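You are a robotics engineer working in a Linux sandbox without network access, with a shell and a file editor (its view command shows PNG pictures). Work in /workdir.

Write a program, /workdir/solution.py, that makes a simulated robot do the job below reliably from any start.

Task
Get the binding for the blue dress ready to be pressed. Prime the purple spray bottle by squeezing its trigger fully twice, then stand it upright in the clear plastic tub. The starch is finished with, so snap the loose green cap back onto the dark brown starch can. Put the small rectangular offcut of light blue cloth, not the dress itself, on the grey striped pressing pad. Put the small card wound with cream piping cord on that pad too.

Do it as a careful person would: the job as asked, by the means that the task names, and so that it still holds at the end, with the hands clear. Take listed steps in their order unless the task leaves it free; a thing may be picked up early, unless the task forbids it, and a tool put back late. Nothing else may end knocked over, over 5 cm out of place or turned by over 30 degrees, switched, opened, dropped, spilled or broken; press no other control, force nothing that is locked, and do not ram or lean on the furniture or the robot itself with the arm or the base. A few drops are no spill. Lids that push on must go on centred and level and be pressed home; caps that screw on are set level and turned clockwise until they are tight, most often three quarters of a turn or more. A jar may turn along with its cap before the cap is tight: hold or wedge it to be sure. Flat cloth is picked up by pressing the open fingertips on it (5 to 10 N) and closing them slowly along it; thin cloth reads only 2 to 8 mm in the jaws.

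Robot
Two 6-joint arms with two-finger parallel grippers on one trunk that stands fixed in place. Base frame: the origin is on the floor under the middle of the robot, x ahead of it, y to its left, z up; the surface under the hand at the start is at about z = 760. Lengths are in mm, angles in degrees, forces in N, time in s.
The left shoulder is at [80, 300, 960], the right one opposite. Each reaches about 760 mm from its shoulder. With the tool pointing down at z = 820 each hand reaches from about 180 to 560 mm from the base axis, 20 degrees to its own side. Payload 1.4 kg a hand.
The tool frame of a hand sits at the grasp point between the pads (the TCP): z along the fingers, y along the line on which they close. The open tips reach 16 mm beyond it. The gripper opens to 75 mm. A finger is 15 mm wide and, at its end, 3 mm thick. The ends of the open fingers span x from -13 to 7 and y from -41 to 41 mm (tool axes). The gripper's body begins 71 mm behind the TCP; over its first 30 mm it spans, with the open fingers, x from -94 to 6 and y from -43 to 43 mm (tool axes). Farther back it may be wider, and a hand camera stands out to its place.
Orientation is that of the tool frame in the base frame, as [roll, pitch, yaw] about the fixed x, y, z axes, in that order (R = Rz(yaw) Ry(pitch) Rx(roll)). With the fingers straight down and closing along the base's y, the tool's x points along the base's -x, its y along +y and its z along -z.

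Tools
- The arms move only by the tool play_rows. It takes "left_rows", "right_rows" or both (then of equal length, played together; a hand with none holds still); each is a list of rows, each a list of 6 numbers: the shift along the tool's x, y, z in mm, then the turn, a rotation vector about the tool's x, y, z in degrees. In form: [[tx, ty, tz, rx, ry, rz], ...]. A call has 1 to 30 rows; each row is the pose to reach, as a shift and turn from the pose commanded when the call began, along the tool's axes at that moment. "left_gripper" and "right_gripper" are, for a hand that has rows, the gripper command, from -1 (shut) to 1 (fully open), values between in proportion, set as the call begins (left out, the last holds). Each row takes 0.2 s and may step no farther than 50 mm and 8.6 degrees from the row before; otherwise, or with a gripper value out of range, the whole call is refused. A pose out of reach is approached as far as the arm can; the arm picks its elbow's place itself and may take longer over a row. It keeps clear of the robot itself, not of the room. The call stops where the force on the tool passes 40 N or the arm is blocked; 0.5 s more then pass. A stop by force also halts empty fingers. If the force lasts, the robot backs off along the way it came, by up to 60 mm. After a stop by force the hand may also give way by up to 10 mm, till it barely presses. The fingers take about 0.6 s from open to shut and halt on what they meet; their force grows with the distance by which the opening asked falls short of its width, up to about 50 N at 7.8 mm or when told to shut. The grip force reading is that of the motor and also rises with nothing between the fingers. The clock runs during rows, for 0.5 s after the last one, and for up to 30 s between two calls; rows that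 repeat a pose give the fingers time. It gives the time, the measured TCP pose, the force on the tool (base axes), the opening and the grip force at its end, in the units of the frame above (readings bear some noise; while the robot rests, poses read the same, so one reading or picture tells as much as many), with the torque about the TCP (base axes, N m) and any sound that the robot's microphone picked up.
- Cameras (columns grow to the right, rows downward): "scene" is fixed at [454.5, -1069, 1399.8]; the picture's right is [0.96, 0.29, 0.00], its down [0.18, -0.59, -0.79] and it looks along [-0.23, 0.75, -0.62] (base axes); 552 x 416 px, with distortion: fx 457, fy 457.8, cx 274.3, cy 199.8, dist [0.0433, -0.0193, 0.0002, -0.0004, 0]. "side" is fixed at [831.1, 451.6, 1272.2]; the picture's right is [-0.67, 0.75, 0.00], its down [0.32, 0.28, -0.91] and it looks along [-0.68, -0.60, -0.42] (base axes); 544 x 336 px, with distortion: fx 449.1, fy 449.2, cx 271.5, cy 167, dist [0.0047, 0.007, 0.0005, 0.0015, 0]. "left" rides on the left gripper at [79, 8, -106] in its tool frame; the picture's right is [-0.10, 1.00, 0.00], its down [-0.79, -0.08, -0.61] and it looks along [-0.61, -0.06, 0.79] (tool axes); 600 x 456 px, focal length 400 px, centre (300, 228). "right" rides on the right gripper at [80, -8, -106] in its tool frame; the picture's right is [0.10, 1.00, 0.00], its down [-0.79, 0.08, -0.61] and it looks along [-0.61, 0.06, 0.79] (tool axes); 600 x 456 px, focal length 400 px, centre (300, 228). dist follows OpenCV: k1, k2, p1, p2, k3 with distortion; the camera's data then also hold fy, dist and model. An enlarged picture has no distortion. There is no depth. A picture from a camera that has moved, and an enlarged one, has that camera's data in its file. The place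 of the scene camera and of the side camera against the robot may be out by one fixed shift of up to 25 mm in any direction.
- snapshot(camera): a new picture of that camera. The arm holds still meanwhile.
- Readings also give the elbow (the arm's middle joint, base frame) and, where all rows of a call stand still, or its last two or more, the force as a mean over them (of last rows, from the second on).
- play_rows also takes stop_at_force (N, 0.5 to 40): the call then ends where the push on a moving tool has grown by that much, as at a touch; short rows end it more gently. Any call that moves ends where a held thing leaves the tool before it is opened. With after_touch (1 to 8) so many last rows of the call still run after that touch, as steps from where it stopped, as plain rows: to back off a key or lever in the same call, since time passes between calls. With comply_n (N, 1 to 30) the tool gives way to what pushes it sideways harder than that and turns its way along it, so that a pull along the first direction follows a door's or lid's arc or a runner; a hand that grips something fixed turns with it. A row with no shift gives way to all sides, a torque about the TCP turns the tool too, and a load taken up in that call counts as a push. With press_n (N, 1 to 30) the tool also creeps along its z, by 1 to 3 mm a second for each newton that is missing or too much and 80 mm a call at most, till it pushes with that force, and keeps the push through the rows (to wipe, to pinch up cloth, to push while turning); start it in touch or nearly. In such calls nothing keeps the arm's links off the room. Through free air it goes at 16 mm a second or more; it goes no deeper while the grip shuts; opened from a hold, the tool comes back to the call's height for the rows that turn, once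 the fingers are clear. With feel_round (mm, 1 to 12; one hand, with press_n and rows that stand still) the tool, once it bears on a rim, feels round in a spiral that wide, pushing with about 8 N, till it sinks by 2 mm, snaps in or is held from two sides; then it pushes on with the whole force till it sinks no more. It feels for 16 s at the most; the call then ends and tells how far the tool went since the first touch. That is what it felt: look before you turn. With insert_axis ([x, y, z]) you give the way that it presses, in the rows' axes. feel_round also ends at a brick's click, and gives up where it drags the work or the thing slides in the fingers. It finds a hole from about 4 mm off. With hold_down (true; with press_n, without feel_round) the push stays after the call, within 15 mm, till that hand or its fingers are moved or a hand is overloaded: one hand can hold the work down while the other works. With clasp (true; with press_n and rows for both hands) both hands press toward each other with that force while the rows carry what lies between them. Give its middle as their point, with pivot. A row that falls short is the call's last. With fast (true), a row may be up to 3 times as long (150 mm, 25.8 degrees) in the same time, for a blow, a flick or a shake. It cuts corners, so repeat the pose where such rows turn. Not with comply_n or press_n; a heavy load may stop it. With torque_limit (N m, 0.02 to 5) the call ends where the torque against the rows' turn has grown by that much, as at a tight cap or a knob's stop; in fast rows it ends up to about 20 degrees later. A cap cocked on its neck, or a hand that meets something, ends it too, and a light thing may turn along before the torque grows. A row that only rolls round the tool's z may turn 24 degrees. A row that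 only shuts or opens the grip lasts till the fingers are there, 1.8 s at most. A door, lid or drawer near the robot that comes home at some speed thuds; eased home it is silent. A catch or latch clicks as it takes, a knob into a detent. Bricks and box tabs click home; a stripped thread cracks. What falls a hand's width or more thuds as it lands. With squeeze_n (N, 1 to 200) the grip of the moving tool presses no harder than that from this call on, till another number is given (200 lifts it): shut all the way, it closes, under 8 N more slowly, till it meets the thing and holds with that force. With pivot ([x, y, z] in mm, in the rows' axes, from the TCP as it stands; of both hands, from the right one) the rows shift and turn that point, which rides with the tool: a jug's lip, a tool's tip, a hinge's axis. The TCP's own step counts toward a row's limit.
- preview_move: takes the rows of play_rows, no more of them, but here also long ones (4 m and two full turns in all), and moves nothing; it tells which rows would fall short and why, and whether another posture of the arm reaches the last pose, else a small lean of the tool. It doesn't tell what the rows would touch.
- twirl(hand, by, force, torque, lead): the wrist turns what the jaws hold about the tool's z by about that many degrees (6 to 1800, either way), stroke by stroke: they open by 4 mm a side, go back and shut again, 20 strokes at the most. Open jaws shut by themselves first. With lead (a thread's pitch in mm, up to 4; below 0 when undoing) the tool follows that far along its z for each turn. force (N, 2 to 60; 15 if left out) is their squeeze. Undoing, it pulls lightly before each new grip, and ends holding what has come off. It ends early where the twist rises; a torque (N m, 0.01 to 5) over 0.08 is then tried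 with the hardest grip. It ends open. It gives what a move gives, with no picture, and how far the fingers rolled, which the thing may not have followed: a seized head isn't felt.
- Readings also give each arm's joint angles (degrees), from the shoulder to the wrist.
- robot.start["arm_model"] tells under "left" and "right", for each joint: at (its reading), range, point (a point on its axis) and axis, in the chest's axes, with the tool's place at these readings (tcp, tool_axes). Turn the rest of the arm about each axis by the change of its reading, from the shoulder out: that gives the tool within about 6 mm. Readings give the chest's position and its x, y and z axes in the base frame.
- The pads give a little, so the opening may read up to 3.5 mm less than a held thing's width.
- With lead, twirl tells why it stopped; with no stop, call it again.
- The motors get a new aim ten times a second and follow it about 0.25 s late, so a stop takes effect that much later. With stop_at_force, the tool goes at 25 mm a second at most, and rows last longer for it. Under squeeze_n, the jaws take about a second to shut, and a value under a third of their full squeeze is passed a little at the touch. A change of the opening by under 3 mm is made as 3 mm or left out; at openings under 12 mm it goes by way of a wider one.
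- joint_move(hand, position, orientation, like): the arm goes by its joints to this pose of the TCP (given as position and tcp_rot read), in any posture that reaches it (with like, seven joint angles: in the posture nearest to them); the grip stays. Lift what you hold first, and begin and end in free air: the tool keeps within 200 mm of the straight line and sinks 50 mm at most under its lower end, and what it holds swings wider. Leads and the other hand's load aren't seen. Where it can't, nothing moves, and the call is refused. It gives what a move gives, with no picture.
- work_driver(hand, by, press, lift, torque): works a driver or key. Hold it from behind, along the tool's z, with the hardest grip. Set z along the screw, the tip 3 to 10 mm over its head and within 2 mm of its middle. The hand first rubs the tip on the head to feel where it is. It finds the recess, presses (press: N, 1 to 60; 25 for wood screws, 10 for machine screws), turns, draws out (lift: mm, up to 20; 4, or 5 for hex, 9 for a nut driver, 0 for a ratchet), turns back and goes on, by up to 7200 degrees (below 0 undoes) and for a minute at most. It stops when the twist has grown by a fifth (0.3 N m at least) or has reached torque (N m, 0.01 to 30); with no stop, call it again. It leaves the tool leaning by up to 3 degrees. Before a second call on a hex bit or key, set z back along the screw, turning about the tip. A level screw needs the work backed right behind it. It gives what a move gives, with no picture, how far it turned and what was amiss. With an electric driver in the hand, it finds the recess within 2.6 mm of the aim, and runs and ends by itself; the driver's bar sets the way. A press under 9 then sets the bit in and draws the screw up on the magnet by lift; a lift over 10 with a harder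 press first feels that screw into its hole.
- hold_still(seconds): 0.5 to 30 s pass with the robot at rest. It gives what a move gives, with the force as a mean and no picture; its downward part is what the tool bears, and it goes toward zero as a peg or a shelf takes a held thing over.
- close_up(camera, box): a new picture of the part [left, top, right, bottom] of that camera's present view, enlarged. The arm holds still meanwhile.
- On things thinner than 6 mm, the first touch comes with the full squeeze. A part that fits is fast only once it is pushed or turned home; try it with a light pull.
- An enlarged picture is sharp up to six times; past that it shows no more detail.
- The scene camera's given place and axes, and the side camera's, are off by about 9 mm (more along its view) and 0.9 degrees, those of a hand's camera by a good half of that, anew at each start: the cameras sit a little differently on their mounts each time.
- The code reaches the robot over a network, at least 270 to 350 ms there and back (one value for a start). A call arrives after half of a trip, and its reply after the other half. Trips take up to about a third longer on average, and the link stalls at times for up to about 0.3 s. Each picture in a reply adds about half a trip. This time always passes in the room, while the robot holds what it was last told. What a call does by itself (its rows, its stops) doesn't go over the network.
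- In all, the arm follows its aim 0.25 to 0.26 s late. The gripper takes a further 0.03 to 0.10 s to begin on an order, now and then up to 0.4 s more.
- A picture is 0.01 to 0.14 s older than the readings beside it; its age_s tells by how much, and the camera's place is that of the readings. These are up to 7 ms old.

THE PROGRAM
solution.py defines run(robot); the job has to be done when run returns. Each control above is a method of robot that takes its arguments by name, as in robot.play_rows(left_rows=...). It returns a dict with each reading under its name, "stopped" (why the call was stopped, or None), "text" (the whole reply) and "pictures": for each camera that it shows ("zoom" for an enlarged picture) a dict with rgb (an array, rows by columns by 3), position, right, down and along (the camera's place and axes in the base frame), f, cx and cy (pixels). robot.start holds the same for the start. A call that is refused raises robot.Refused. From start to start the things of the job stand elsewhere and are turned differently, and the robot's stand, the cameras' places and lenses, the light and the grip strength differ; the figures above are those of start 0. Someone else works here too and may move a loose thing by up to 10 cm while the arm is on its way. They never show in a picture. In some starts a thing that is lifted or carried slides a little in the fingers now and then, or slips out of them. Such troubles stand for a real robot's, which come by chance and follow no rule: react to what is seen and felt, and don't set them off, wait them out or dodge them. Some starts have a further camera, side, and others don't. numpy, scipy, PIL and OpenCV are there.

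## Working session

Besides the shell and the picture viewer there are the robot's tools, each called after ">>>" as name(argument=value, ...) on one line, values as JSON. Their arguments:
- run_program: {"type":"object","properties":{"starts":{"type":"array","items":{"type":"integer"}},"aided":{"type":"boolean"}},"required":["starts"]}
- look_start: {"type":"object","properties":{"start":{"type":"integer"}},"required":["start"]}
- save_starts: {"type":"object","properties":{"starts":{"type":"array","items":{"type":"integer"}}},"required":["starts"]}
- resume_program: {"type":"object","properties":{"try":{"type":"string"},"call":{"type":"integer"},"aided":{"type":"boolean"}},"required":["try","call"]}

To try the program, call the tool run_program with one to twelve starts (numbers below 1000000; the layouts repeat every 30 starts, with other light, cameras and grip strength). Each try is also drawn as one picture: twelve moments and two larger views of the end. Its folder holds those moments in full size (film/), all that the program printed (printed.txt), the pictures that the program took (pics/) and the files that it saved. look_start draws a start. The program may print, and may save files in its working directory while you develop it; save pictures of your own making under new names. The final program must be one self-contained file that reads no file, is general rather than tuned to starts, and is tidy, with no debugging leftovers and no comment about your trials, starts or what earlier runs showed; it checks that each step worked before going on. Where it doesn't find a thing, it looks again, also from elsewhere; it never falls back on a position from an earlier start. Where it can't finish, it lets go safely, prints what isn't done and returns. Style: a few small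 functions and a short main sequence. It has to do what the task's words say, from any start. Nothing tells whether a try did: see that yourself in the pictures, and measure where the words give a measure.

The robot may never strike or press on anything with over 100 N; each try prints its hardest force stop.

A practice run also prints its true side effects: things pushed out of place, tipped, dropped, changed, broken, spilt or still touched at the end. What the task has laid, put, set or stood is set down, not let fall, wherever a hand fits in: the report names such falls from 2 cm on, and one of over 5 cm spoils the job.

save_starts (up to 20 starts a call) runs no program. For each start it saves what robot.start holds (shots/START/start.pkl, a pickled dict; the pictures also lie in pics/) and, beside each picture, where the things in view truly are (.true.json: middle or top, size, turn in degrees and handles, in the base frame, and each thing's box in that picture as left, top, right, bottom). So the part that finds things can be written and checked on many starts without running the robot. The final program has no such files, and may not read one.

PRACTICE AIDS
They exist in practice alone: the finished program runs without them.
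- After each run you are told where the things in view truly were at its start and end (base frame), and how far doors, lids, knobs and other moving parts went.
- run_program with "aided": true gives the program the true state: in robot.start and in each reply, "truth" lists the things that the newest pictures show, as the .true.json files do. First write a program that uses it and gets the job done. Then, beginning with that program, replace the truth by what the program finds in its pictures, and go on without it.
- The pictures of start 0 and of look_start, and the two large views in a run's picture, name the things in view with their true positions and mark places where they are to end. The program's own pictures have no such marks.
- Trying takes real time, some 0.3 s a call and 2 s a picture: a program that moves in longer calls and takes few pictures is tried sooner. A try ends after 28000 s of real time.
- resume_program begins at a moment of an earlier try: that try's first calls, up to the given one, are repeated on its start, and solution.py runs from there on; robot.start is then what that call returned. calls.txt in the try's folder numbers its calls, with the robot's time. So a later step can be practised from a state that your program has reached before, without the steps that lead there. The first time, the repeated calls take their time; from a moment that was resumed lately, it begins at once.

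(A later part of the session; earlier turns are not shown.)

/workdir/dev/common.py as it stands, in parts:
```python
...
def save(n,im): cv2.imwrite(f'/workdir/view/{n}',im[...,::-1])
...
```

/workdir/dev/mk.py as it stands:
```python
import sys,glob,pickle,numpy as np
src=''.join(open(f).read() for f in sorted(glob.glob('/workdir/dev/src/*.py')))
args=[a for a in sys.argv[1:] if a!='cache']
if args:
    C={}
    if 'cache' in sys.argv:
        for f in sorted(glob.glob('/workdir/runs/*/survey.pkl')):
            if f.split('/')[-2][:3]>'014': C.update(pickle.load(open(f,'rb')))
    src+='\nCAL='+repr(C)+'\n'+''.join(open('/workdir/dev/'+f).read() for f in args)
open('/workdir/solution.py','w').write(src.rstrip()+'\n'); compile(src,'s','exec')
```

View /workdir/runs/032_start210/film.png

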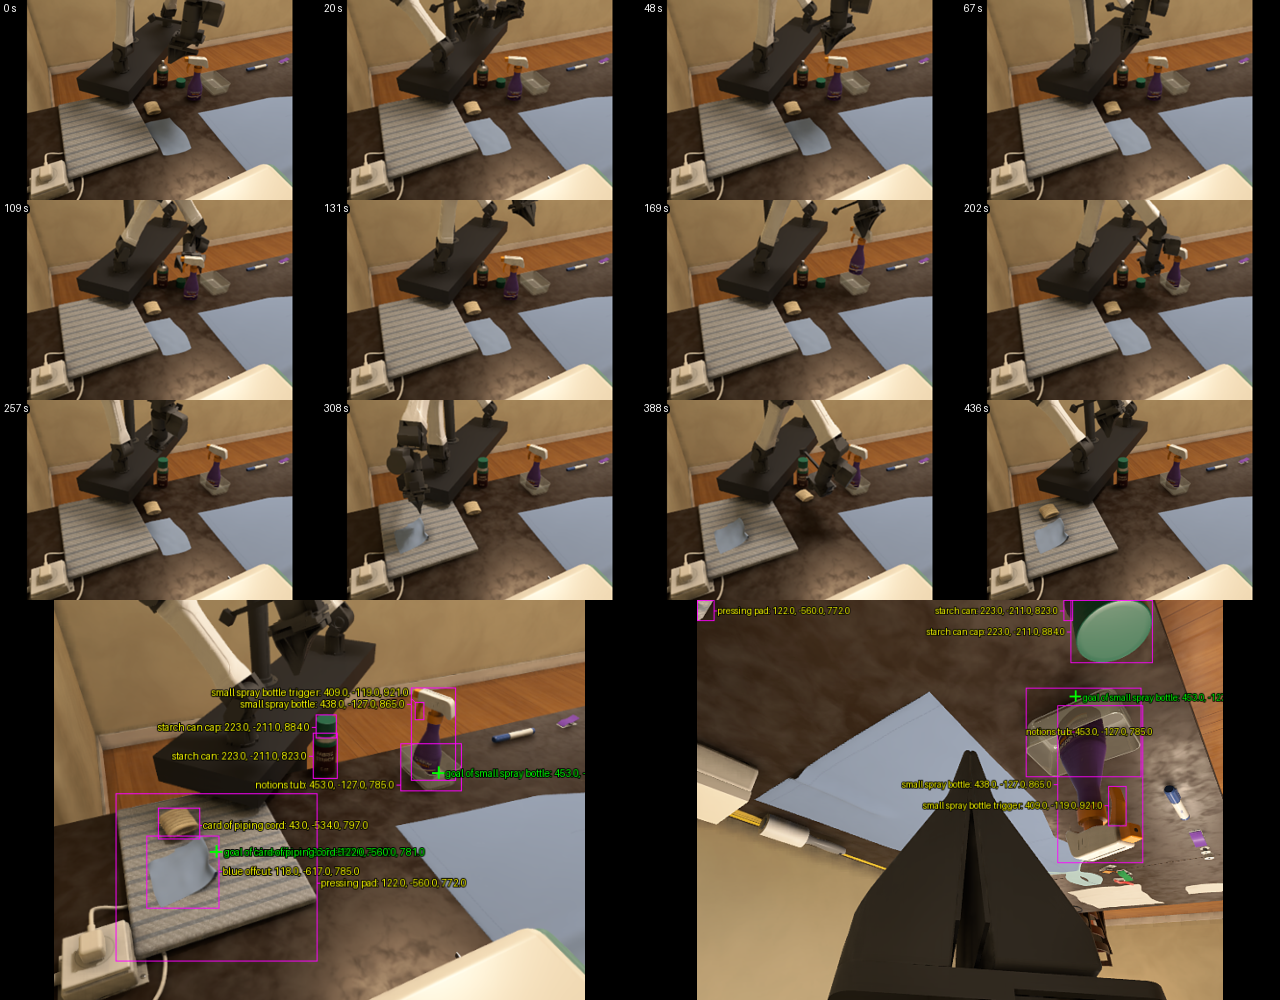

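>>> run_program(starts=[240,241,242,243,244,245,216,217,218,219,220,221])

```text
start 240: the program ran to its end; ended at 1050 s after 397 calls; force stops 0; side effects: none; picture: runs/033_start240/film.png
truly, at the start (base frame, mm): small spray bottle middle [378.0, -247.0, 861.0], turned 22.0 degrees; small spray bottle trigger middle [350.0, -258.0, 918.0], turned to -0.0 degrees (shut 0.0, open 20.0); notions tub top [453.0, -127.0, 764.0], turned -49.0 degrees; starch can middle [223.0, -211.0, 823.0], turned 21.0 degrees; blue offcut middle [355.0, -501.0, 761.0], its own corners [[251.0, -482.0, 761.0], [372.0, -596.0, 767.0], [451.0, -527.0, 760.0], [330.0, -411.0, 760.0]], 100% lying open; pressing pad top [122.0, -560.0, 781.0], turned -45.0 degrees; card of piping cord middle [250.0, -399.0, 775.0], turned 129.0 degrees; spray button middle [223.0, -211.0, 891.0], slid to -0.0 (shut 0.0, open 2.0); starch can cap middle [304.0, -177.0, 777.0], turned -135.0 degrees; notions tub middle [453.0, -127.0, 785.0], turned -45.0 degrees; pressing pad middle [122.0, -560.0, 772.0], turned -45.0 degrees; marker pen middle [636.0, 142.0, 769.0], turned -135.0 degrees
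truly, at the end (base frame, mm): small spray bottle middle [359.0, -253.0, 861.0], turned 20.0 degrees; small spray bottle trigger middle [331.0, -263.0, 918.0], turned to -0.0 degrees (shut 0.0, open 20.0); notions tub top [453.0, -127.0, 764.0], turned -49.0 degrees; starch can middle [223.0, -211.0, 823.0], turned 21.0 degrees; blue offcut middle [139.0, -557.0, 786.0], its own corners [[43.0, -530.0, 802.0], [166.0, -621.0, 788.0], [232.0, -587.0, 780.0], [122.0, -522.0, 781.0]], 87% lying open; pressing pad top [122.0, -560.0, 781.0], turned -45.0 degrees; card of piping cord middle [267.0, -301.0, 775.0], turned 126.0 degrees; spray button middle [223.0, -211.0, 891.0], slid to -0.0 (shut 0.0, open 2.0); starch can cap middle [223.0, -211.0, 884.0], turned -180.0 degrees; pressing pad middle [122.0, -560.0, 772.0], turned -45.0 degrees; notions tub middle [453.0, -127.0, 785.0], turned -45.0 degrees
truly, parts that move: small spray bottle trigger turns from 0 (shut) to 20 (open) degrees: -0 at the start, -0 to 20 on the way, -0 at the end; spray button slides from 0 (shut) to 2 (open) mm: -0 at the start, -0 to -0 on the way, -0 at the end; start button slides from 0 (shut) to 2 (open) mm: -0 at the start, -0 to -0 on the way, -0 at the end; bobbin cover slides from 0 (shut) to 38 (open) mm: 0 at the start, 0 to 0 on the way, 0 at the end; reverse lever slides from 0 (shut) to 12 (open) mm: -0 at the start, -0 to -0 on the way, -0 at the end; top desk pedestal drawer slides from 0 (shut) to 455 (open) mm: 0 at the start, 0 to 0 on the way, 0 at the end; middle desk pedestal drawer slides from 0 (shut) to 455 (open) mm: 0 at the start, 0 to 0 on the way, 0 at the end; presser foot lever turns from 0 (shut) to 20 (open) degrees: 14 at the start, 14 to 14 on the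 way, 14 at the end
Trouble: the tub was not found.
Trouble: the tub was not found.
Trouble: the tub was not found.
Trouble: the tub was not found.
Trouble: the tub was not found.
Trouble: the card was not found.
Trouble: the card was not found.
Trouble: the card was not found.
Trouble: the card was not found.
Trouble: the card was not found.
Not done: standing the spray bottle in the tub; putting the card of cord on the pad.

start 241: the program ran to its end; ended at 436 s after 185 calls; force stops 0; side effects: none; picture: runs/033_start241/film.png
truly, at the start (base frame, mm): small spray bottle middle [435.0, 185.0, 861.0], turned -178.0 degrees; small spray bottle trigger middle [465.0, 186.0, 918.0], turned to -0.0 degrees (shut 0.0, open 20.0); notions tub top [410.0, 280.0, 764.0], turned -4.0 degrees; starch can middle [337.0, 21.0, 823.0], turned 2.0 degrees; blue offcut middle [605.0, -54.0, 761.0], its own corners [[518.0, -114.0, 761.0], [685.0, -109.0, 767.0], [691.0, -4.0, 760.0], [524.0, -7.0, 760.0]], 100% lying open; pressing pad top [483.0, -260.0, 781.0], turned 0.0 degrees; card of piping cord middle [441.0, 55.0, 775.0], turned 168.0 degrees; spray button middle [337.0, 21.0, 891.0], slid to -0.0 (shut 0.0, open 2.0); starch can cap middle [340.0, 140.0, 777.0], turned -90.0 degrees; notions tub middle [410.0, 280.0, 785.0], turned 0.0 degrees; pressing pad middle [483.0, -260.0, 772.0], turned 0.0 degrees
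truly, at the end (base frame, mm): small spray bottle middle [421.0, 277.0, 865.0], turned 180.0 degrees; small spray bottle trigger middle [451.0, 276.0, 921.0], turned to -0.0 degrees (shut 0.0, open 20.0); notions tub top [410.0, 280.0, 763.0], turned -4.0 degrees; starch can middle [336.0, 20.0, 823.0], turned 2.0 degrees; blue offcut middle [515.0, -248.0, 787.0], its own corners [[430.0, -299.0, 795.0], [584.0, -271.0, 786.0], [591.0, -196.0, 780.0], [463.0, -208.0, 780.0]], 84% lying open; pressing pad top [483.0, -260.0, 781.0], turned 0.0 degrees; card of piping cord middle [372.0, -184.0, 794.0], turned 168.0 degrees; notions tub middle [410.0, 280.0, 785.0], turned 0.0 degrees; spray button middle [336.0, 20.0, 891.0], slid to -0.0 (shut 0.0, open 2.0); starch can cap middle [336.0, 20.0, 884.0], turned -135.0 degrees; pressing pad middle [483.0, -260.0, 772.0], turned 0.0 degrees
truly, parts that move: small spray bottle trigger turns from 0 (shut) to 20 (open) degrees: -0 at the start, -0 to 20 on the way, -0 at the end; spray button slides from 0 (shut) to 2 (open) mm: -0 at the start, -0 to -0 on the way, -0 at the end; stitch length dial turns from 0 (shut) to 180 (open) degrees: 0 at the start, 0 to 0 on the way, 0 at the end
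Trouble: the bottle slipped out of the fingers.
All done.

start 242: the program ran to its end; ended at 477 s after 205 calls; force stops 0; side effects: none; picture: runs/033_start242/film.png
truly, at the start (base frame, mm): small spray bottle middle [512.0, 42.0, 861.0], turned -124.0 degrees; small spray bottle trigger middle [529.0, 66.0, 918.0], turned to -0.0 degrees (shut 0.0, open 20.0); notions tub top [460.0, 230.0, 764.0], turned -4.0 degrees; starch can middle [398.0, 1.0, 823.0], turned 113.0 degrees; blue offcut middle [655.0, -104.0, 761.0], its own corners [[568.0, -164.0, 761.0], [735.0, -159.0, 767.0], [741.0, -54.0, 760.0], [574.0, -57.0, 760.0]], 100% lying open; pressing pad top [533.0, -310.0, 781.0], turned 0.0 degrees; card of piping cord middle [447.0, -89.0, 775.0], turned -95.0 degrees; spray button middle [398.0, 1.0, 891.0], slid to -0.0 (shut 0.0, open 2.0); starch can cap middle [390.0, 90.0, 777.0], turned -90.0 degrees; notions tub middle [460.0, 230.0, 785.0], turned 0.0 degrees; pressing pad middle [533.0, -310.0, 772.0], turned 0.0 degrees
truly, at the end (base frame, mm): small spray bottle middle [470.0, 227.0, 865.0], turned 179.0 degrees; small spray bottle trigger middle [500.0, 227.0, 921.0], turned to -0.0 degrees (shut 0.0, open 20.0); starch can middle [398.0, 1.0, 823.0], turned 113.0 degrees; blue offcut middle [571.0, -296.0, 786.0], its own corners [[500.0, -307.0, 782.0], [649.0, -340.0, 787.0], [644.0, -235.0, 780.0], [525.0, -293.0, 781.0]], 78% lying open; pressing pad top [533.0, -310.0, 781.0], turned 0.0 degrees; card of piping cord middle [464.0, -231.0, 794.0], turned -96.0 degrees; notions tub middle [460.0, 230.0, 785.0], turned 0.0 degrees; starch can cap middle [398.0, 1.0, 884.0], turned -75.0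 degrees; marker pen middle [400.0, 550.0, 769.0], turned -90.0 degrees; pressing pad middle [533.0, -310.0, 772.0], turned 0.0 degrees
truly, parts that move: small spray bottle trigger turns from 0 (shut) to 20 (open) degrees: -0 at the start, -0 to 20 on the way, -0 at the end; spray button slides from 0 (shut) to 2 (open) mm: -0 at the start, -0 to -0 on the way, -0 at the end; bobbin cover slides from 0 (shut) to 38 (open) mm: 0 at the start, 0 to 0 on the way, 0 at the end; start button slides from 0 (shut) to 2 (open) mm: -0 at the start, -0 to -0 on the way, -0 at the end; stitch pattern dial turns from 0 (shut) to 90 (open) degrees: 0 at the start, 0 to 0 on the way, 0 at the end; stitch length dial turns from 0 (shut) to 180 (open) degrees: 0 at the start, 0 to 0 on the way, 0 at the end; reverse lever slides from 0 (shut) to 12 (open) mm: -0 at the start, -0 to -0 on the way, -0 at the end; presser foot lever turns from 0 (shut) to 20 (open) degrees: 14 at the start, 14 to 14 on the way, 14 at the end
All done.

start 243: the program ran to its end; ended at 429 s after 193 calls; force stops 0; side effects: none; picture: runs/033_start243/film.png
truly, at the start (base frame, mm): small spray bottle middle [395.0, 80.0, 861.0], turned -165.0 degrees; small spray bottle trigger middle [424.0, 88.0, 918.0], turned to -0.0 degrees (shut 0.0, open 20.0); notions tub top [360.0, 230.0, 764.0], turned -4.0 degrees; starch can middle [264.0, -100.0, 823.0], turned -30.0 degrees; blue offcut middle [555.0, -104.0, 761.0], its own corners [[468.0, -164.0, 761.0], [635.0, -159.0, 767.0], [641.0, -54.0, 760.0], [474.0, -57.0, 760.0]], 100% lying open; pressing pad top [433.0, -310.0, 781.0], turned 0.0 degrees; card of piping cord middle [424.0, -101.0, 775.0], turned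 -110.0 degrees; spray button middle [264.0, -100.0, 891.0], slid to -0.0 (shut 0.0, open 2.0); marker pen middle [300.0, 550.0, 769.0], turned -90.0 degrees; pressing pad middle [433.0, -310.0, 772.0], turned 0.0 degrees; notions tub middle [360.0, 230.0, 785.0], turned 0.0 degrees; starch can cap middle [290.0, 90.0, 777.0], turned -90.0 degrees; sewing pin middle [510.0, 715.0, 761.0], turned 78.0 degrees
truly, at the end (base frame, mm): small spray bottle middle [374.0, 227.0, 865.0], turned 179.0 degrees; small spray bottle trigger middle [404.0, 227.0, 921.0], turned to -0.0 degrees (shut 0.0, open 20.0); notions tub top [360.0, 230.0, 763.0], turned -4.0 degrees; starch can middle [264.0, -100.0, 823.0], turned -30.0 degrees; blue offcut middle [465.0, -300.0, 786.0], its own corners [[416.0, -337.0, 785.0], [535.0, -350.0, 787.0], [541.0, -245.0, 780.0], [427.0, -302.0, 781.0]], 75% lying open; pressing pad top [433.0, -310.0, 781.0], turned 0.0 degrees; card of piping cord middle [359.0, -237.0, 794.0], turned -109.0 degrees; spray button middle [264.0, -100.0, 891.0], slid to -0.0 (shut 0.0, open 2.0); starch can cap middle [264.0, -100.0, 884.0], turned -75.0 degrees; notions tub middle [360.0, 230.0, 785.0], turned 0.0 degrees; pressing pad middle [433.0, -310.0, 772.0], turned 0.0 degrees; marker pen middle [300.0, 550.0, 769.0], turned -90.0 degrees
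truly, parts that move: small spray bottle trigger turns from 0 (shut) to 20 (open) degrees: -0 at the start, -0 to 20 on the way, -0 at the end; spray button slides from 0 (shut) to 2 (open) mm: -0 at the start, -0 to -0 on the way, -0 at the end; top desk pedestal drawer slides from 0 (shut) to 455 (open) mm: 0 at the start, 0 to 0 on the way, 0 at the end; bobbin cover slides from 0 (shut) to 38 (open) mm: 0 at the start, 0 to 0 on the way, 0 at the end; reverse lever slides from 0 (shut) to 12 (open) mm: -0 at the start, -0 to -0 on the way, -0 at the end; stitch pattern dial turns from 0 (shut) to 90 (open) degrees: 0 at the start, 0 to 0 on the way, 0 at the end; stitch length dial turns from 0 (shut) to 180 (open) degrees: 0 at the start, 0 to 0 on the way, 0 at the end
All done.

start 244: the program ran to its end; ended at 436 s after 197 calls; force stops 0; side effects: none; picture: runs/033_start244/film.png
truly, at the start (base frame, mm): small spray bottle middle [427.0, 38.0, 861.0], turned -36.0 degrees; small spray bottle trigger middle [402.0, 56.0, 918.0], turned to -0.0 degrees (shut 0.0, open 20.0); notions tub top [360.0, 230.0, 764.0], turned -4.0 degrees; starch can middle [262.0, -78.0, 823.0], turned -158.0 degrees; blue offcut middle [555.0, -104.0, 761.0], its own corners [[468.0, -164.0, 761.0], [635.0, -159.0, 767.0], [641.0, -54.0, 760.0], [474.0, -57.0, 760.0]], 100% lying open; pressing pad top [433.0, -310.0, 781.0], turned 0.0 degrees; card of piping cord middle [428.0, -68.0, 775.0], turned 110.0 degrees; spray button middle [262.0, -78.0, 891.0], slid to -0.0 (shut 0.0, open 2.0); marker pen middle [300.0, 550.0, 769.0], turned -90.0 degrees; pressing pad middle [433.0, -310.0, 772.0], turned 0.0 degrees; notions tub middle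 [360.0, 230.0, 785.0], turned 0.0 degrees; starch can cap middle [290.0, 90.0, 777.0], turned -90.0 degrees; sewing pin middle [510.0, 715.0, 761.0], turned 78.0 degrees
truly, at the end (base frame, mm): small spray bottle middle [354.0, 226.0, 865.0], turned -1.0 degrees; small spray bottle trigger middle [324.0, 227.0, 921.0], turned to -0.0 degrees (shut 0.0, open 20.0); notions tub top [360.0, 230.0, 763.0], turned -4.0 degrees; starch can middle [262.0, -78.0, 823.0], turned -158.0 degrees; blue offcut middle [460.0, -307.0, 787.0], its own corners [[378.0, -302.0, 782.0], [496.0, -327.0, 782.0], [550.0, -282.0, 781.0], [416.0, -278.0, 781.0]], 74% lying open; pressing pad top [433.0, -310.0, 781.0], turned 0.0 degrees; card of piping cord middle [326.0, -238.0, 794.0], turned 110.0 degrees; starch can cap middle [262.0, -78.0, 884.0], turned -89.0 degrees; notions tub middle [360.0, 230.0, 785.0], turned 0.0 degrees; pressing pad middle [433.0, -310.0, 772.0], turned 0.0 degrees; marker pen middle [300.0, 550.0, 769.0], turned -90.0 degrees
truly, parts that move: small spray bottle trigger turns from 0 (shut) to 20 (open) degrees: -0 at the start, -0 to 20 on the way, -0 at the end; spray button slides from 0 (shut) to 2 (open) mm: -0 at the start, -0 to -0 on the way, -0 at the end; bobbin cover slides from 0 (shut) to 38 (open) mm: 0 at the start, 0 to 0 on the way, 0 at the end; reverse lever slides from 0 (shut) to 12 (open) mm: -0 at the start, -0 to -0 on the way, -0 at the end; stitch pattern dial turns from 0 (shut) to 90 (open) degrees: 0 at the start, 0 to 0 on the way, 0 at the end; stitch length dial turns from 0 (shut) to 180 (open) degrees: 0 at the start, 0 to 0 on the way, 0 at the end
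All done.

start 245: the program ran to its end; ended at 591 s after 271 calls; force stops 0; side effects: none; picture: runs/033_start245/film.png
truly, at the start (base frame, mm): small spray bottle middle [496.0, 36.0, 861.0], turned -109.0 degrees; small spray bottle trigger middle [506.0, 64.0, 918.0], turned to -0.0 degrees (shut 0.0, open 20.0); notions tub top [410.0, 180.0, 764.0], turned -4.0 degrees; starch can middle [333.0, -41.0, 823.0], turned 111.0 degrees; blue offcut middle [605.0, -154.0, 761.0], its own corners [[518.0, -214.0, 761.0], [685.0, -209.0, 767.0], [691.0, -104.0, 760.0], [524.0, -107.0, 760.0]], 100% lying open; pressing pad top [483.0, -360.0, 781.0], turned 0.0 degrees; card of piping cord middle [482.0, -161.0, 775.0], turned -10.0 degrees; spray button middle [333.0, -41.0, 891.0], slid to -0.0 (shut 0.0, open 2.0); marker pen middle [350.0, 500.0, 769.0], turned -90.0 degrees; starch can cap middle [340.0, 40.0, 777.0], turned -90.0 degrees; purple clip jaw middle [350.0, 698.0, 772.0], turned to -0.0 degrees (shut 0.0, open 32.0); fabric clip middle [350.0, 697.0, 764.0], turned -90.0 degrees; notions tub middle [410.0, 180.0, 785.0], turned 0.0 degrees; pressing pad middle [483.0, -360.0, 772.0], turned 0.0 degrees
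truly, at the end (base frame, mm): small spray bottle middle [422.0, 175.0, 865.0], turned 180.0 degrees; small spray bottle trigger middle [452.0, 175.0, 921.0], turned to -0.0 degrees (shut 0.0, open 20.0); notions tub top [410.0, 180.0, 763.0], turned -4.0 degrees; starch can middle [332.0, -40.0, 823.0], turned 111.0 degrees; blue offcut middle [503.0, -343.0, 783.0], its own corners [[414.0, -382.0, 782.0], [576.0, -397.0, 788.0], [581.0, -294.0, 781.0], [465.0, -325.0, 783.0]], 92% lying open; pressing pad top [483.0, -360.0, 781.0], turned 0.0 degrees; card of piping cord middle [371.0, -283.0, 794.0], turned -10.0 degrees; spray button middle [332.0, -40.0, 891.0], slid to -0.0 (shut 0.0, open 2.0); starch can cap middle [332.0, -40.0, 884.0], turned -72.0 degrees; notions tub middle [410.0, 180.0, 785.0], turned 0.0 degrees; marker pen middle [350.0, 500.0, 769.0], turned -90.0 degrees; pressing pad middle [483.0, -360.0, 772.0], turned 0.0 degrees
truly, parts that move: small spray bottle trigger turns from 0 (shut) to 20 (open) degrees: -0 at the start, -0 to 20 on the way, -0 at the end; spray button slides from 0 (shut) to 2 (open) mm: -0 at the start, -0 to -0 on the way, -0 at the end; purple clip jaw turns from 0 (shut) to 32 (open) degrees: -0 at the start, -0 to -0 on the way, -0 at the end; bobbin cover slides from 0 (shut) to 38 (open) mm: 0 at the start, 0 to 0 on the way, 0 at the end; stitch length dial turns from 0 (shut) to 180 (open) degrees: 0 at the start, 0 to 0 on the way, 0 at the end
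Trouble: the cap did not snap on.
All done.

start 216: the program ran to its end; ended at 437 s after 198 calls; force stops 0; side effects: none; picture: runs/033_start216/film.png
truly, at the start (base frame, mm): small spray bottle middle [509.0, -27.0, 861.0], turned 178.0 degrees; small spray bottle trigger middle [539.0, -28.0, 918.0], turned to -0.0 degrees (shut 0.0, open 20.0); notions tub top [460.0, 180.0, 764.0], turned -4.0 degrees; starch can middle [365.0, -46.0, 823.0], turned -129.0 degrees; blue offcut middle [655.0, -154.0, 761.0], its own corners [[568.0, -214.0, 761.0], [735.0, -209.0, 767.0], [741.0, -104.0, 760.0], [574.0, -107.0, 760.0]], 100% lying open; pressing pad top [533.0, -360.0, 781.0], turned 0.0 degrees; card of piping cord middle [494.0, -134.0, 775.0], turned 104.0 degrees; spray button middle [365.0, -46.0, 891.0], slid to -0.0 (shut 0.0, open 2.0); starch can cap middle [390.0, 40.0, 777.0], turned -90.0 degrees; notions tub middle [460.0, 180.0, 785.0], turned 0.0 degrees; pressing pad middle [533.0, -360.0, 772.0], turned 0.0 degrees
truly, at the end (base frame, mm): small spray bottle middle [465.0, 186.0, 865.0], turned -149.0 degrees; small spray bottle trigger middle [491.0, 202.0, 921.0], turned to -0.0 degrees (shut 0.0, open 20.0); notions tub top [460.0, 180.0, 763.0], turned -4.0 degrees; starch can middle [366.0, -45.0, 823.0], turned -128.0 degrees; blue offcut middle [571.0, -342.0, 786.0], its own corners [[509.0, -364.0, 782.0], [652.0, -377.0, 786.0], [637.0, -274.0, 780.0], [530.0, -374.0, 788.0]], 75% lying open; pressing pad top [533.0, -360.0, 782.0], turned 0.0 degrees; card of piping cord middle [460.0, -285.0, 794.0], turned 104.0 degrees; spray button middle [366.0, -45.0, 891.0], slid to -0.0 (shut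 0.0, open 2.0); starch can cap middle [366.0, -45.0, 884.0], turned -120.0 degrees; notions tub middle [460.0, 180.0, 785.0], turned 0.0 degrees; marker pen middle [400.0, 500.0, 769.0], turned -90.0 degrees; pressing pad middle [533.0, -360.0, 773.0], turned 0.0 degrees
truly, parts that move: small spray bottle trigger turns from 0 (shut) to 20 (open) degrees: -0 at the start, -0 to 20 on the way, -0 at the end; spray button slides from 0 (shut) to 2 (open) mm: -0 at the start, -0 to -0 on the way, -0 at the end; top desk pedestal drawer slides from 0 (shut) to 455 (open) mm: 0 at the start, 0 to 0 on the way, 0 at the end; bobbin cover slides from 0 (shut) to 38 (open) mm: 0 at the start, 0 to 0 on the way, 0 at the end; start button slides from 0 (shut) to 2 (open) mm: -0 at the start, -0 to -0 on the way, -0 at the end; stitch pattern dial turns from 0 (shut) to 90 (open) degrees: 0 at the start, 0 to 0 on the way, 0 at the end; stitch length dial turns from 0 (shut) to 180 (open) degrees: 0 at the start, 0 to 0 on the way, 0 at the end; reverse lever slides from 0 (shut) to 12 (open) mm: -0 at the start, -0 to -0 on the way, -0 at the end
All done.

start 217: the program ran to its end; ended at 396 s after 173 calls; force stops 0; side effects: none; picture: runs/033_start217/film.png
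truly, at the start (base frame, mm): small spray bottle middle [459.0, 131.0, 861.0], turned -170.0 degrees; small spray bottle trigger middle [489.0, 136.0, 918.0], turned to -0.0 degrees (shut 0.0, open 20.0); notions tub top [410.0, 230.0, 764.0], turned -4.0 degrees; starch can middle [379.0, 8.0, 823.0], turned 128.0 degrees; blue offcut middle [605.0, -104.0, 761.0], its own corners [[518.0, -164.0, 761.0], [685.0, -159.0, 767.0], [691.0, -54.0, 760.0], [524.0, -57.0, 760.0]], 100% lying open; pressing pad top [483.0, -310.0, 781.0], turned 0.0 degrees; card of piping cord middle [423.0, -109.0, 775.0], turned -6.0 degrees; spray button middle [379.0, 8.0, 891.0], slid to -0.0 (shut 0.0, open 2.0); marker pen middle [350.0, 550.0, 769.0], turned -90.0 degrees; starch can cap middle [340.0, 90.0, 777.0], turned -90.0 degrees; notions tub middle [410.0, 230.0, 785.0], turned 0.0 degrees; pressing pad middle [483.0, -310.0, 772.0], turned 0.0 degrees
truly, at the end (base frame, mm): small spray bottle middle [421.0, 227.0, 865.0], turned 180.0 degrees; small spray bottle trigger middle [451.0, 227.0, 921.0], turned to -0.0 degrees (shut 0.0, open 20.0); notions tub top [410.0, 230.0, 763.0], turned -4.0 degrees; starch can middle [379.0, 8.0, 823.0], turned 128.0 degrees; blue offcut middle [509.0, -302.0, 786.0], its own corners [[420.0, -346.0, 782.0], [566.0, -344.0, 782.0], [592.0, -255.0, 780.0], [468.0, -289.0, 781.0]], 79% lying open; pressing pad top [483.0, -310.0, 781.0], turned 0.0 degrees; card of piping cord middle [407.0, -235.0, 794.0], turned -5.0 degrees; notions tub middle [410.0, 230.0, 785.0], turned 0.0 degrees; spray button middle [379.0, 8.0, 891.0], slid to -0.0 (shut 0.0, open 2.0); starch can cap middle [379.0, 8.0, 884.0], turned -84.0 degrees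; marker pen middle [350.0, 550.0, 769.0], turned -90.0 degrees; pressing pad middle [483.0, -310.0, 772.0], turned 0.0 degrees
truly, parts that move: small spray bottle trigger turns from 0 (shut) to 20 (open) degrees: -0 at the start, -0 to 20 on the way, -0 at the end; spray button slides from 0 (shut) to 2 (open) mm: -0 at the start, -0 to -0 on the way, -0 at the end; bobbin cover slides from 0 (shut) to 38 (open) mm: 0 at the start, 0 to 0 on the way, 0 at the end; start button slides from 0 (shut) to 2 (open) mm: -0 at the start, -0 to -0 on the way, -0 at the end; stitch length dial turns from 0 (shut) to 180 (open) degrees: 0 at the start, 0 to 0 on the way, 0 at the end
All done.

start 218: the program ran to its end; ended at 421 s after 195 calls; force stops 0; side effects: none; picture: runs/033_start218/film.png
truly, at the start (base frame, mm): small spray bottle middle [394.0, 113.0, 861.0], turned -168.0 degrees; small spray bottle trigger middle [423.0, 119.0, 918.0], turned to -0.0 degrees (shut 0.0, open 20.0); notions tub top [360.0, 230.0, 764.0], turned -4.0 degrees; starch can middle [444.0, 18.0, 823.0], turned -41.0 degrees; blue offcut middle [555.0, -104.0, 761.0], its own corners [[468.0, -164.0, 761.0], [635.0, -159.0, 767.0], [641.0, -54.0, 760.0], [474.0, -57.0, 760.0]], 100% lying open; pressing pad top [433.0, -310.0, 781.0], turned 0.0 degrees; card of piping cord middle [364.0, -102.0, 775.0], turned -161.0 degrees; spray button middle [444.0, 18.0, 891.0], slid to -0.0 (shut 0.0, open 2.0); marker pen middle [300.0, 550.0, 769.0], turned -90.0 degrees; pressing pad middle [433.0, -310.0, 772.0], turned 0.0 degrees; starch can cap middle [290.0, 90.0, 777.0], turned -90.0 degrees; notions tub middle [360.0, 230.0, 785.0], turned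 0.0 degrees; purple clip jaw middle [300.0, 748.0, 772.0], turned to -0.0 degrees (shut 0.0, open 32.0); fabric clip middle [300.0, 747.0, 764.0], turned -90.0 degrees
truly, at the end (base frame, mm): small spray bottle middle [371.0, 228.0, 865.0], turned 180.0 degrees; small spray bottle trigger middle [400.0, 227.0, 921.0], turned to -0.0 degrees (shut 0.0, open 20.0); notions tub top [360.0, 230.0, 763.0], turned -4.0 degrees; starch can middle [444.0, 18.0, 823.0], turned -41.0 degrees; blue offcut middle [462.0, -304.0, 787.0], its own corners [[419.0, -345.0, 786.0], [526.0, -332.0, 783.0], [544.0, -257.0, 780.0], [412.0, -304.0, 783.0]], 74% lying open; pressing pad top [433.0, -310.0, 781.0], turned 0.0 degrees; card of piping cord middle [359.0, -235.0, 794.0], turned -161.0 degrees; notions tub middle [360.0, 230.0, 785.0], turned 0.0 degrees; pressing pad middle [433.0, -310.0, 772.0], turned 0.0 degrees; marker pen middle [300.0, 550.0, 769.0], turned -90.0 degrees; spray button middle [444.0, 18.0, 891.0], slid to -0.0 (shut 0.0, open 2.0); starch can cap middle [444.0, 18.0, 884.0], turned -120.0 degrees
truly, parts that move: small spray bottle trigger turns from 0 (shut) to 20 (open) degrees: -0 at the start, -0 to 20 on the way, -0 at the end; spray button slides from 0 (shut) to 2 (open) mm: -0 at the start, -0 to -0 on the way, -0 at the end; purple clip jaw turns from 0 (shut) to 32 (open) degrees: -0 at the start, -0 to -0 on the way, -0 at the end; bobbin cover slides from 0 (shut) to 38 (open) mm: 0 at the start, 0 to 0 on the way, 0 at the end; start button slides from 0 (shut) to 2 (open) mm: -0 at the start, -0 to -0 on the way, -0 at the end; stitch pattern dial turns from 0 (shut) to 90 (open) degrees: 0 at the start, 0 to 0 on the way,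 0 at the end; stitch length dial turns from 0 (shut) to 180 (open) degrees: 0 at the start, 0 to 0 on the way, 0 at the end; reverse lever slides from 0 (shut) to 12 (open) mm: -0 at the start, -0 to -0 on the way, -0 at the end
All done.

start 219: the program ran to its end; ended at 438 s after 198 calls; force stops 0; side effects: none; picture: runs/033_start219/film.png
truly, at the start (base frame, mm): small spray bottle middle [512.0, 62.0, 861.0], turned 142.0 degrees; small spray bottle trigger middle [536.0, 44.0, 918.0], turned to -0.0 degrees (shut 0.0, open 20.0); notions tub top [460.0, 280.0, 764.0], turned -4.0 degrees; starch can middle [383.0, 58.0, 823.0], turned -88.0 degrees; blue offcut middle [655.0, -54.0, 761.0], its own corners [[568.0, -113.0, 761.0], [735.0, -109.0, 767.0], [741.0, -4.0, 760.0], [574.0, -7.0, 760.0]], 100% lying open; pressing pad top [533.0, -260.0, 781.0], turned 0.0 degrees; card of piping cord middle [450.0, -50.0, 775.0], turned 11.0 degrees; spray button middle [383.0, 58.0, 891.0], slid to -0.0 (shut 0.0, open 2.0); starch can cap middle [390.0, 140.0, 777.0], turned -90.0 degrees; notions tub middle [460.0, 280.0, 785.0], turned 0.0 degrees; pressing pad middle [533.0, -260.0, 772.0], turned 0.0 degrees
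truly, at the end (base frame, mm): small spray bottle middle [472.0, 277.0, 865.0], turned -180.0 degrees; small spray bottle trigger middle [502.0, 277.0, 921.0], turned to -0.0 degrees (shut 0.0, open 20.0); notions tub top [460.0, 280.0, 763.0], turned -4.0 degrees; starch can middle [383.0, 58.0, 823.0], turned -88.0 degrees; blue offcut middle [573.0, -251.0, 787.0], its own corners [[510.0, -278.0, 782.0], [647.0, -299.0, 786.0], [648.0, -194.0, 780.0], [531.0, -269.0, 790.0]], 77% lying open; pressing pad top [533.0, -260.0, 781.0], turned 0.0 degrees; card of piping cord middle [457.0, -186.0, 794.0], turned 11.0 degrees; spray button middle [383.0, 58.0, 891.0], slid to -0.0 (shut 0.0, open 2.0); starch can cap middle [383.0, 58.0, 884.0], turned -90.0 degrees; notions tub middle [460.0, 280.0, 785.0], turned 0.0 degrees; pressing pad middle [533.0, -260.0, 772.0], turned 0.0 degrees
truly, parts that move: small spray bottle trigger turns from 0 (shut) to 20 (open) degrees: -0 at the start, -0 to 20 on the way, -0 at the end; spray button slides from 0 (shut) to 2 (open) mm: -0 at the start, -0 to -0 on the way, -0 at the end; bobbin cover slides from 0 (shut) to 38 (open) mm: 0 at the start, 0 to 0 on the way, 0 at the end; start button slides from 0 (shut) to 2 (open) mm: -0 at the start, -0 to -0 on the way, -0 at the end; reverse lever slides from 0 (shut) to 12 (open) mm: -0 at the start, -0 to -0 on the way, -0 at the end; stitch pattern dial turns from 0 (shut) to 90 (open) degrees: 0 at the start, 0 to 0 on the way, 0 at the end; stitch length dial turns from 0 (shut) to 180 (open) degrees: 0 at the start, 0 to 0 on the way, 0 at the end
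All done.

start 220: the program ran to its end; ended at 426 s after 192 calls; force stops 0; side effects: none; picture: runs/033_start220/film.png
truly, at the start (base frame, mm): small spray bottle middle [439.0, 103.0, 861.0], turned 163.0 degrees; small spray bottle trigger middle [468.0, 95.0, 918.0], turned to -0.0 degrees (shut 0.0, open 20.0); notions tub top [410.0, 230.0, 764.0], turned -4.0 degrees; starch can middle [409.0, 16.0, 823.0], turned -53.0 degrees; blue offcut middle [605.0, -104.0, 761.0], its own corners [[518.0, -163.0, 761.0], [685.0, -159.0, 767.0], [691.0, -54.0, 760.0], [524.0, -57.0, 760.0]], 100% lying open; pressing pad top [483.0, -310.0, 781.0], turned 0.0 degrees; card of piping cord middle [495.0, -19.0, 775.0], turned 102.0 degrees; spray button middle [409.0, 16.0, 891.0], slid to -0.0 (shut 0.0, open 2.0); starch can cap middle [340.0, 90.0, 777.0], turned -90.0 degrees; marker pen middle [350.0, 550.0, 769.0], turned -90.0 degrees; notions tub middle [410.0, 230.0, 785.0], turned 0.0 degrees; pressing pad middle [483.0, -310.0, 772.0], turned 0.0 degrees; purple clip jaw middle [350.0, 748.0, 772.0], turned to -0.0 degrees (shut 0.0, open 32.0)
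truly, at the end (base frame, mm): small spray bottle middle [422.0, 227.0, 865.0], turned 180.0 degrees; small spray bottle trigger middle [452.0, 227.0, 921.0], turned to -0.0 degrees (shut 0.0, open 20.0); notions tub top [410.0, 230.0, 763.0], turned -4.0 degrees; starch can middle [408.0, 17.0, 823.0], turned -53.0 degrees; blue offcut middle [515.0, -301.0, 788.0], its own corners [[453.0, -324.0, 782.0], [572.0, -344.0, 782.0], [595.0, -253.0, 780.0], [470.0, -273.0, 781.0]], 72% lying open; pressing pad top [483.0, -310.0, 781.0], turned 0.0 degrees; card of piping cord middle [411.0, -234.0, 794.0], turned 102.0 degrees; notions tub middle [410.0, 230.0, 785.0], turned 0.0 degrees; starch can cap middle [408.0, 17.0, 884.0], turned -74.0 degrees; pressing pad middle [483.0, -310.0, 772.0], turned 0.0 degrees; marker pen middle [350.0, 550.0, 769.0], turned -90.0 degrees
truly, parts that move: small spray bottle trigger turns from 0 (shut) to 20 (open) degrees: -0 at the start, -0 to 20 on the way, -0 at the end; spray button slides from 0 (shut) to 2 (open) mm: -0 at the start, -0 to -0 on the way, -0 at the end; purple clip jaw turns from 0 (shut) to 32 (open) degrees: -0 at the start, -0 to -0 on the way, -0 at the end; top desk pedestal drawer slides from 0 (shut) to 455 (open) mm: 0 at the start, 0 to 0 on the way, 0 at the end; bobbin cover slides from 0 (shut) to 38 (open) mm: 0 at the start, 0 to 0 on the way, 0 at the end; start button slides from 0 (shut) to 2 (open) mm: -0 at the start, -0 to -0 on the way, -0 at the end; reverse lever slides from 0 (shut) to 12 (open) mm: -0 at the start, -0 to -0 on the way, -0 at the end; stitch length dial turns from 0 (shut) to 180 (open) degrees: 0 at the start, 0 to 0 on the way, 0 at the end
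All done.

start 221: the program ran to its end; ended at 175 s after 61 calls; force stops 0; side effects: none; picture: runs/033_start221/film.png
truly, at the start (base frame, mm): small spray bottle middle [530.0, 55.0, 861.0], turned 86.0 degrees; small spray bottle trigger middle [528.0, 25.0, 918.0], turned to -0.0 degrees (shut 0.0, open 20.0); notions tub top [460.0, 280.0, 764.0], turned -4.0 degrees; starch can middle [357.0, -1.0, 823.0], turned 131.0 degrees; blue offcut middle [655.0, -54.0, 761.0], its own corners [[568.0, -114.0, 761.0], [735.0, -109.0, 767.0], [741.0, -4.0, 760.0], [574.0, -7.0, 760.0]], 100% lying open; pressing pad top [533.0, -260.0, 781.0], turned 0.0 degrees; card of piping cord middle [524.0, -58.0, 775.0], turned -86.0 degrees; spray button middle [357.0, -1.0, 891.0], slid to -0.0 (shut 0.0, open 2.0); starch can cap middle [390.0, 140.0, 777.0], turned -90.0 degrees; pressing pad middle [533.0, -260.0, 772.0], turned 0.0 degrees; notions tub middle [460.0, 280.0, 785.0], turned 0.0 degrees
truly, at the end (base frame, mm): small spray bottle middle [530.0, 55.0, 861.0], turned 86.0 degrees; small spray bottle trigger middle [528.0, 25.0, 918.0], turned to -0.0 degrees (shut 0.0, open 20.0); notions tub top [460.0, 280.0, 764.0], turned -4.0 degrees; starch can middle [357.0, -1.0, 823.0], turned 131.0 degrees; blue offcut middle [655.0, -54.0, 761.0], its own corners [[568.0, -114.0, 761.0], [735.0, -109.0, 767.0], [741.0, -4.0, 760.0], [574.0, -7.0, 760.0]], 100% lying open; pressing pad top [533.0, -260.0, 781.0], turned 0.0 degrees; card of piping cord middle [524.0, -58.0, 775.0], turned -86.0 degrees; starch can cap middle [390.0, 140.0, 777.0], turned -90.0 degrees; spray button middle [357.0, -1.0, 891.0], slid to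 -0.0 (shut 0.0, open 2.0); notions tub middle [460.0, 280.0, 785.0], turned 0.0 degrees
truly, parts that move: small spray bottle trigger turns from 0 (shut) to 20 (open) degrees: -0 at the start, -0 to -0 on the way, -0 at the end; spray button slides from 0 (shut) to 2 (open) mm: -0 at the start, -0 to -0 on the way, -0 at the end; start button slides from 0 (shut) to 2 (open) mm: -0 at the start, -0 to -0 on the way, -0 at the end
Trouble: the can was not found.
Not done: priming the spray bottle; standing the spray bottle in the tub; capping the starch can; putting the offcut on the pad; putting the card of cord on the pad.
```

```bash
cd /workdir; python - <<'E'
from PIL import Image
import glob
W=Image.new('RGB',(2400,456*4))
for r,run in enumerate(('033_start240','033_start221')):
    fs=[f for f in sorted(glob.glob(f'runs/{run}/pics/*.png')) if 'left' in f or 'right' in f]
    print(len(fs))
    pick=[2,4,8,11,19,20,-14,-13] if r==0 else [2,4,6,8,10,12,14,15]
    for i,k in enumerate(pick): W.paste(Image.open(fs[k]),(600*(i%4),456*(2*r+i//4))); print(fs[k].split('/')[-1],end=' ')
W.resize((1600,1216)).save('view/s6.png')
E
cd dev; python mk.py x_dbg.py
```

```text
164
008_left.png 014_left.png 027_right.png 037_right.png 071_right.png 073_right.png 420_right.png 422_right.png 26
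008_left.png 014_left.png 019_left.png 028_right.png 033_right.png 038_right.png 044_left.png 047_left.png 
```

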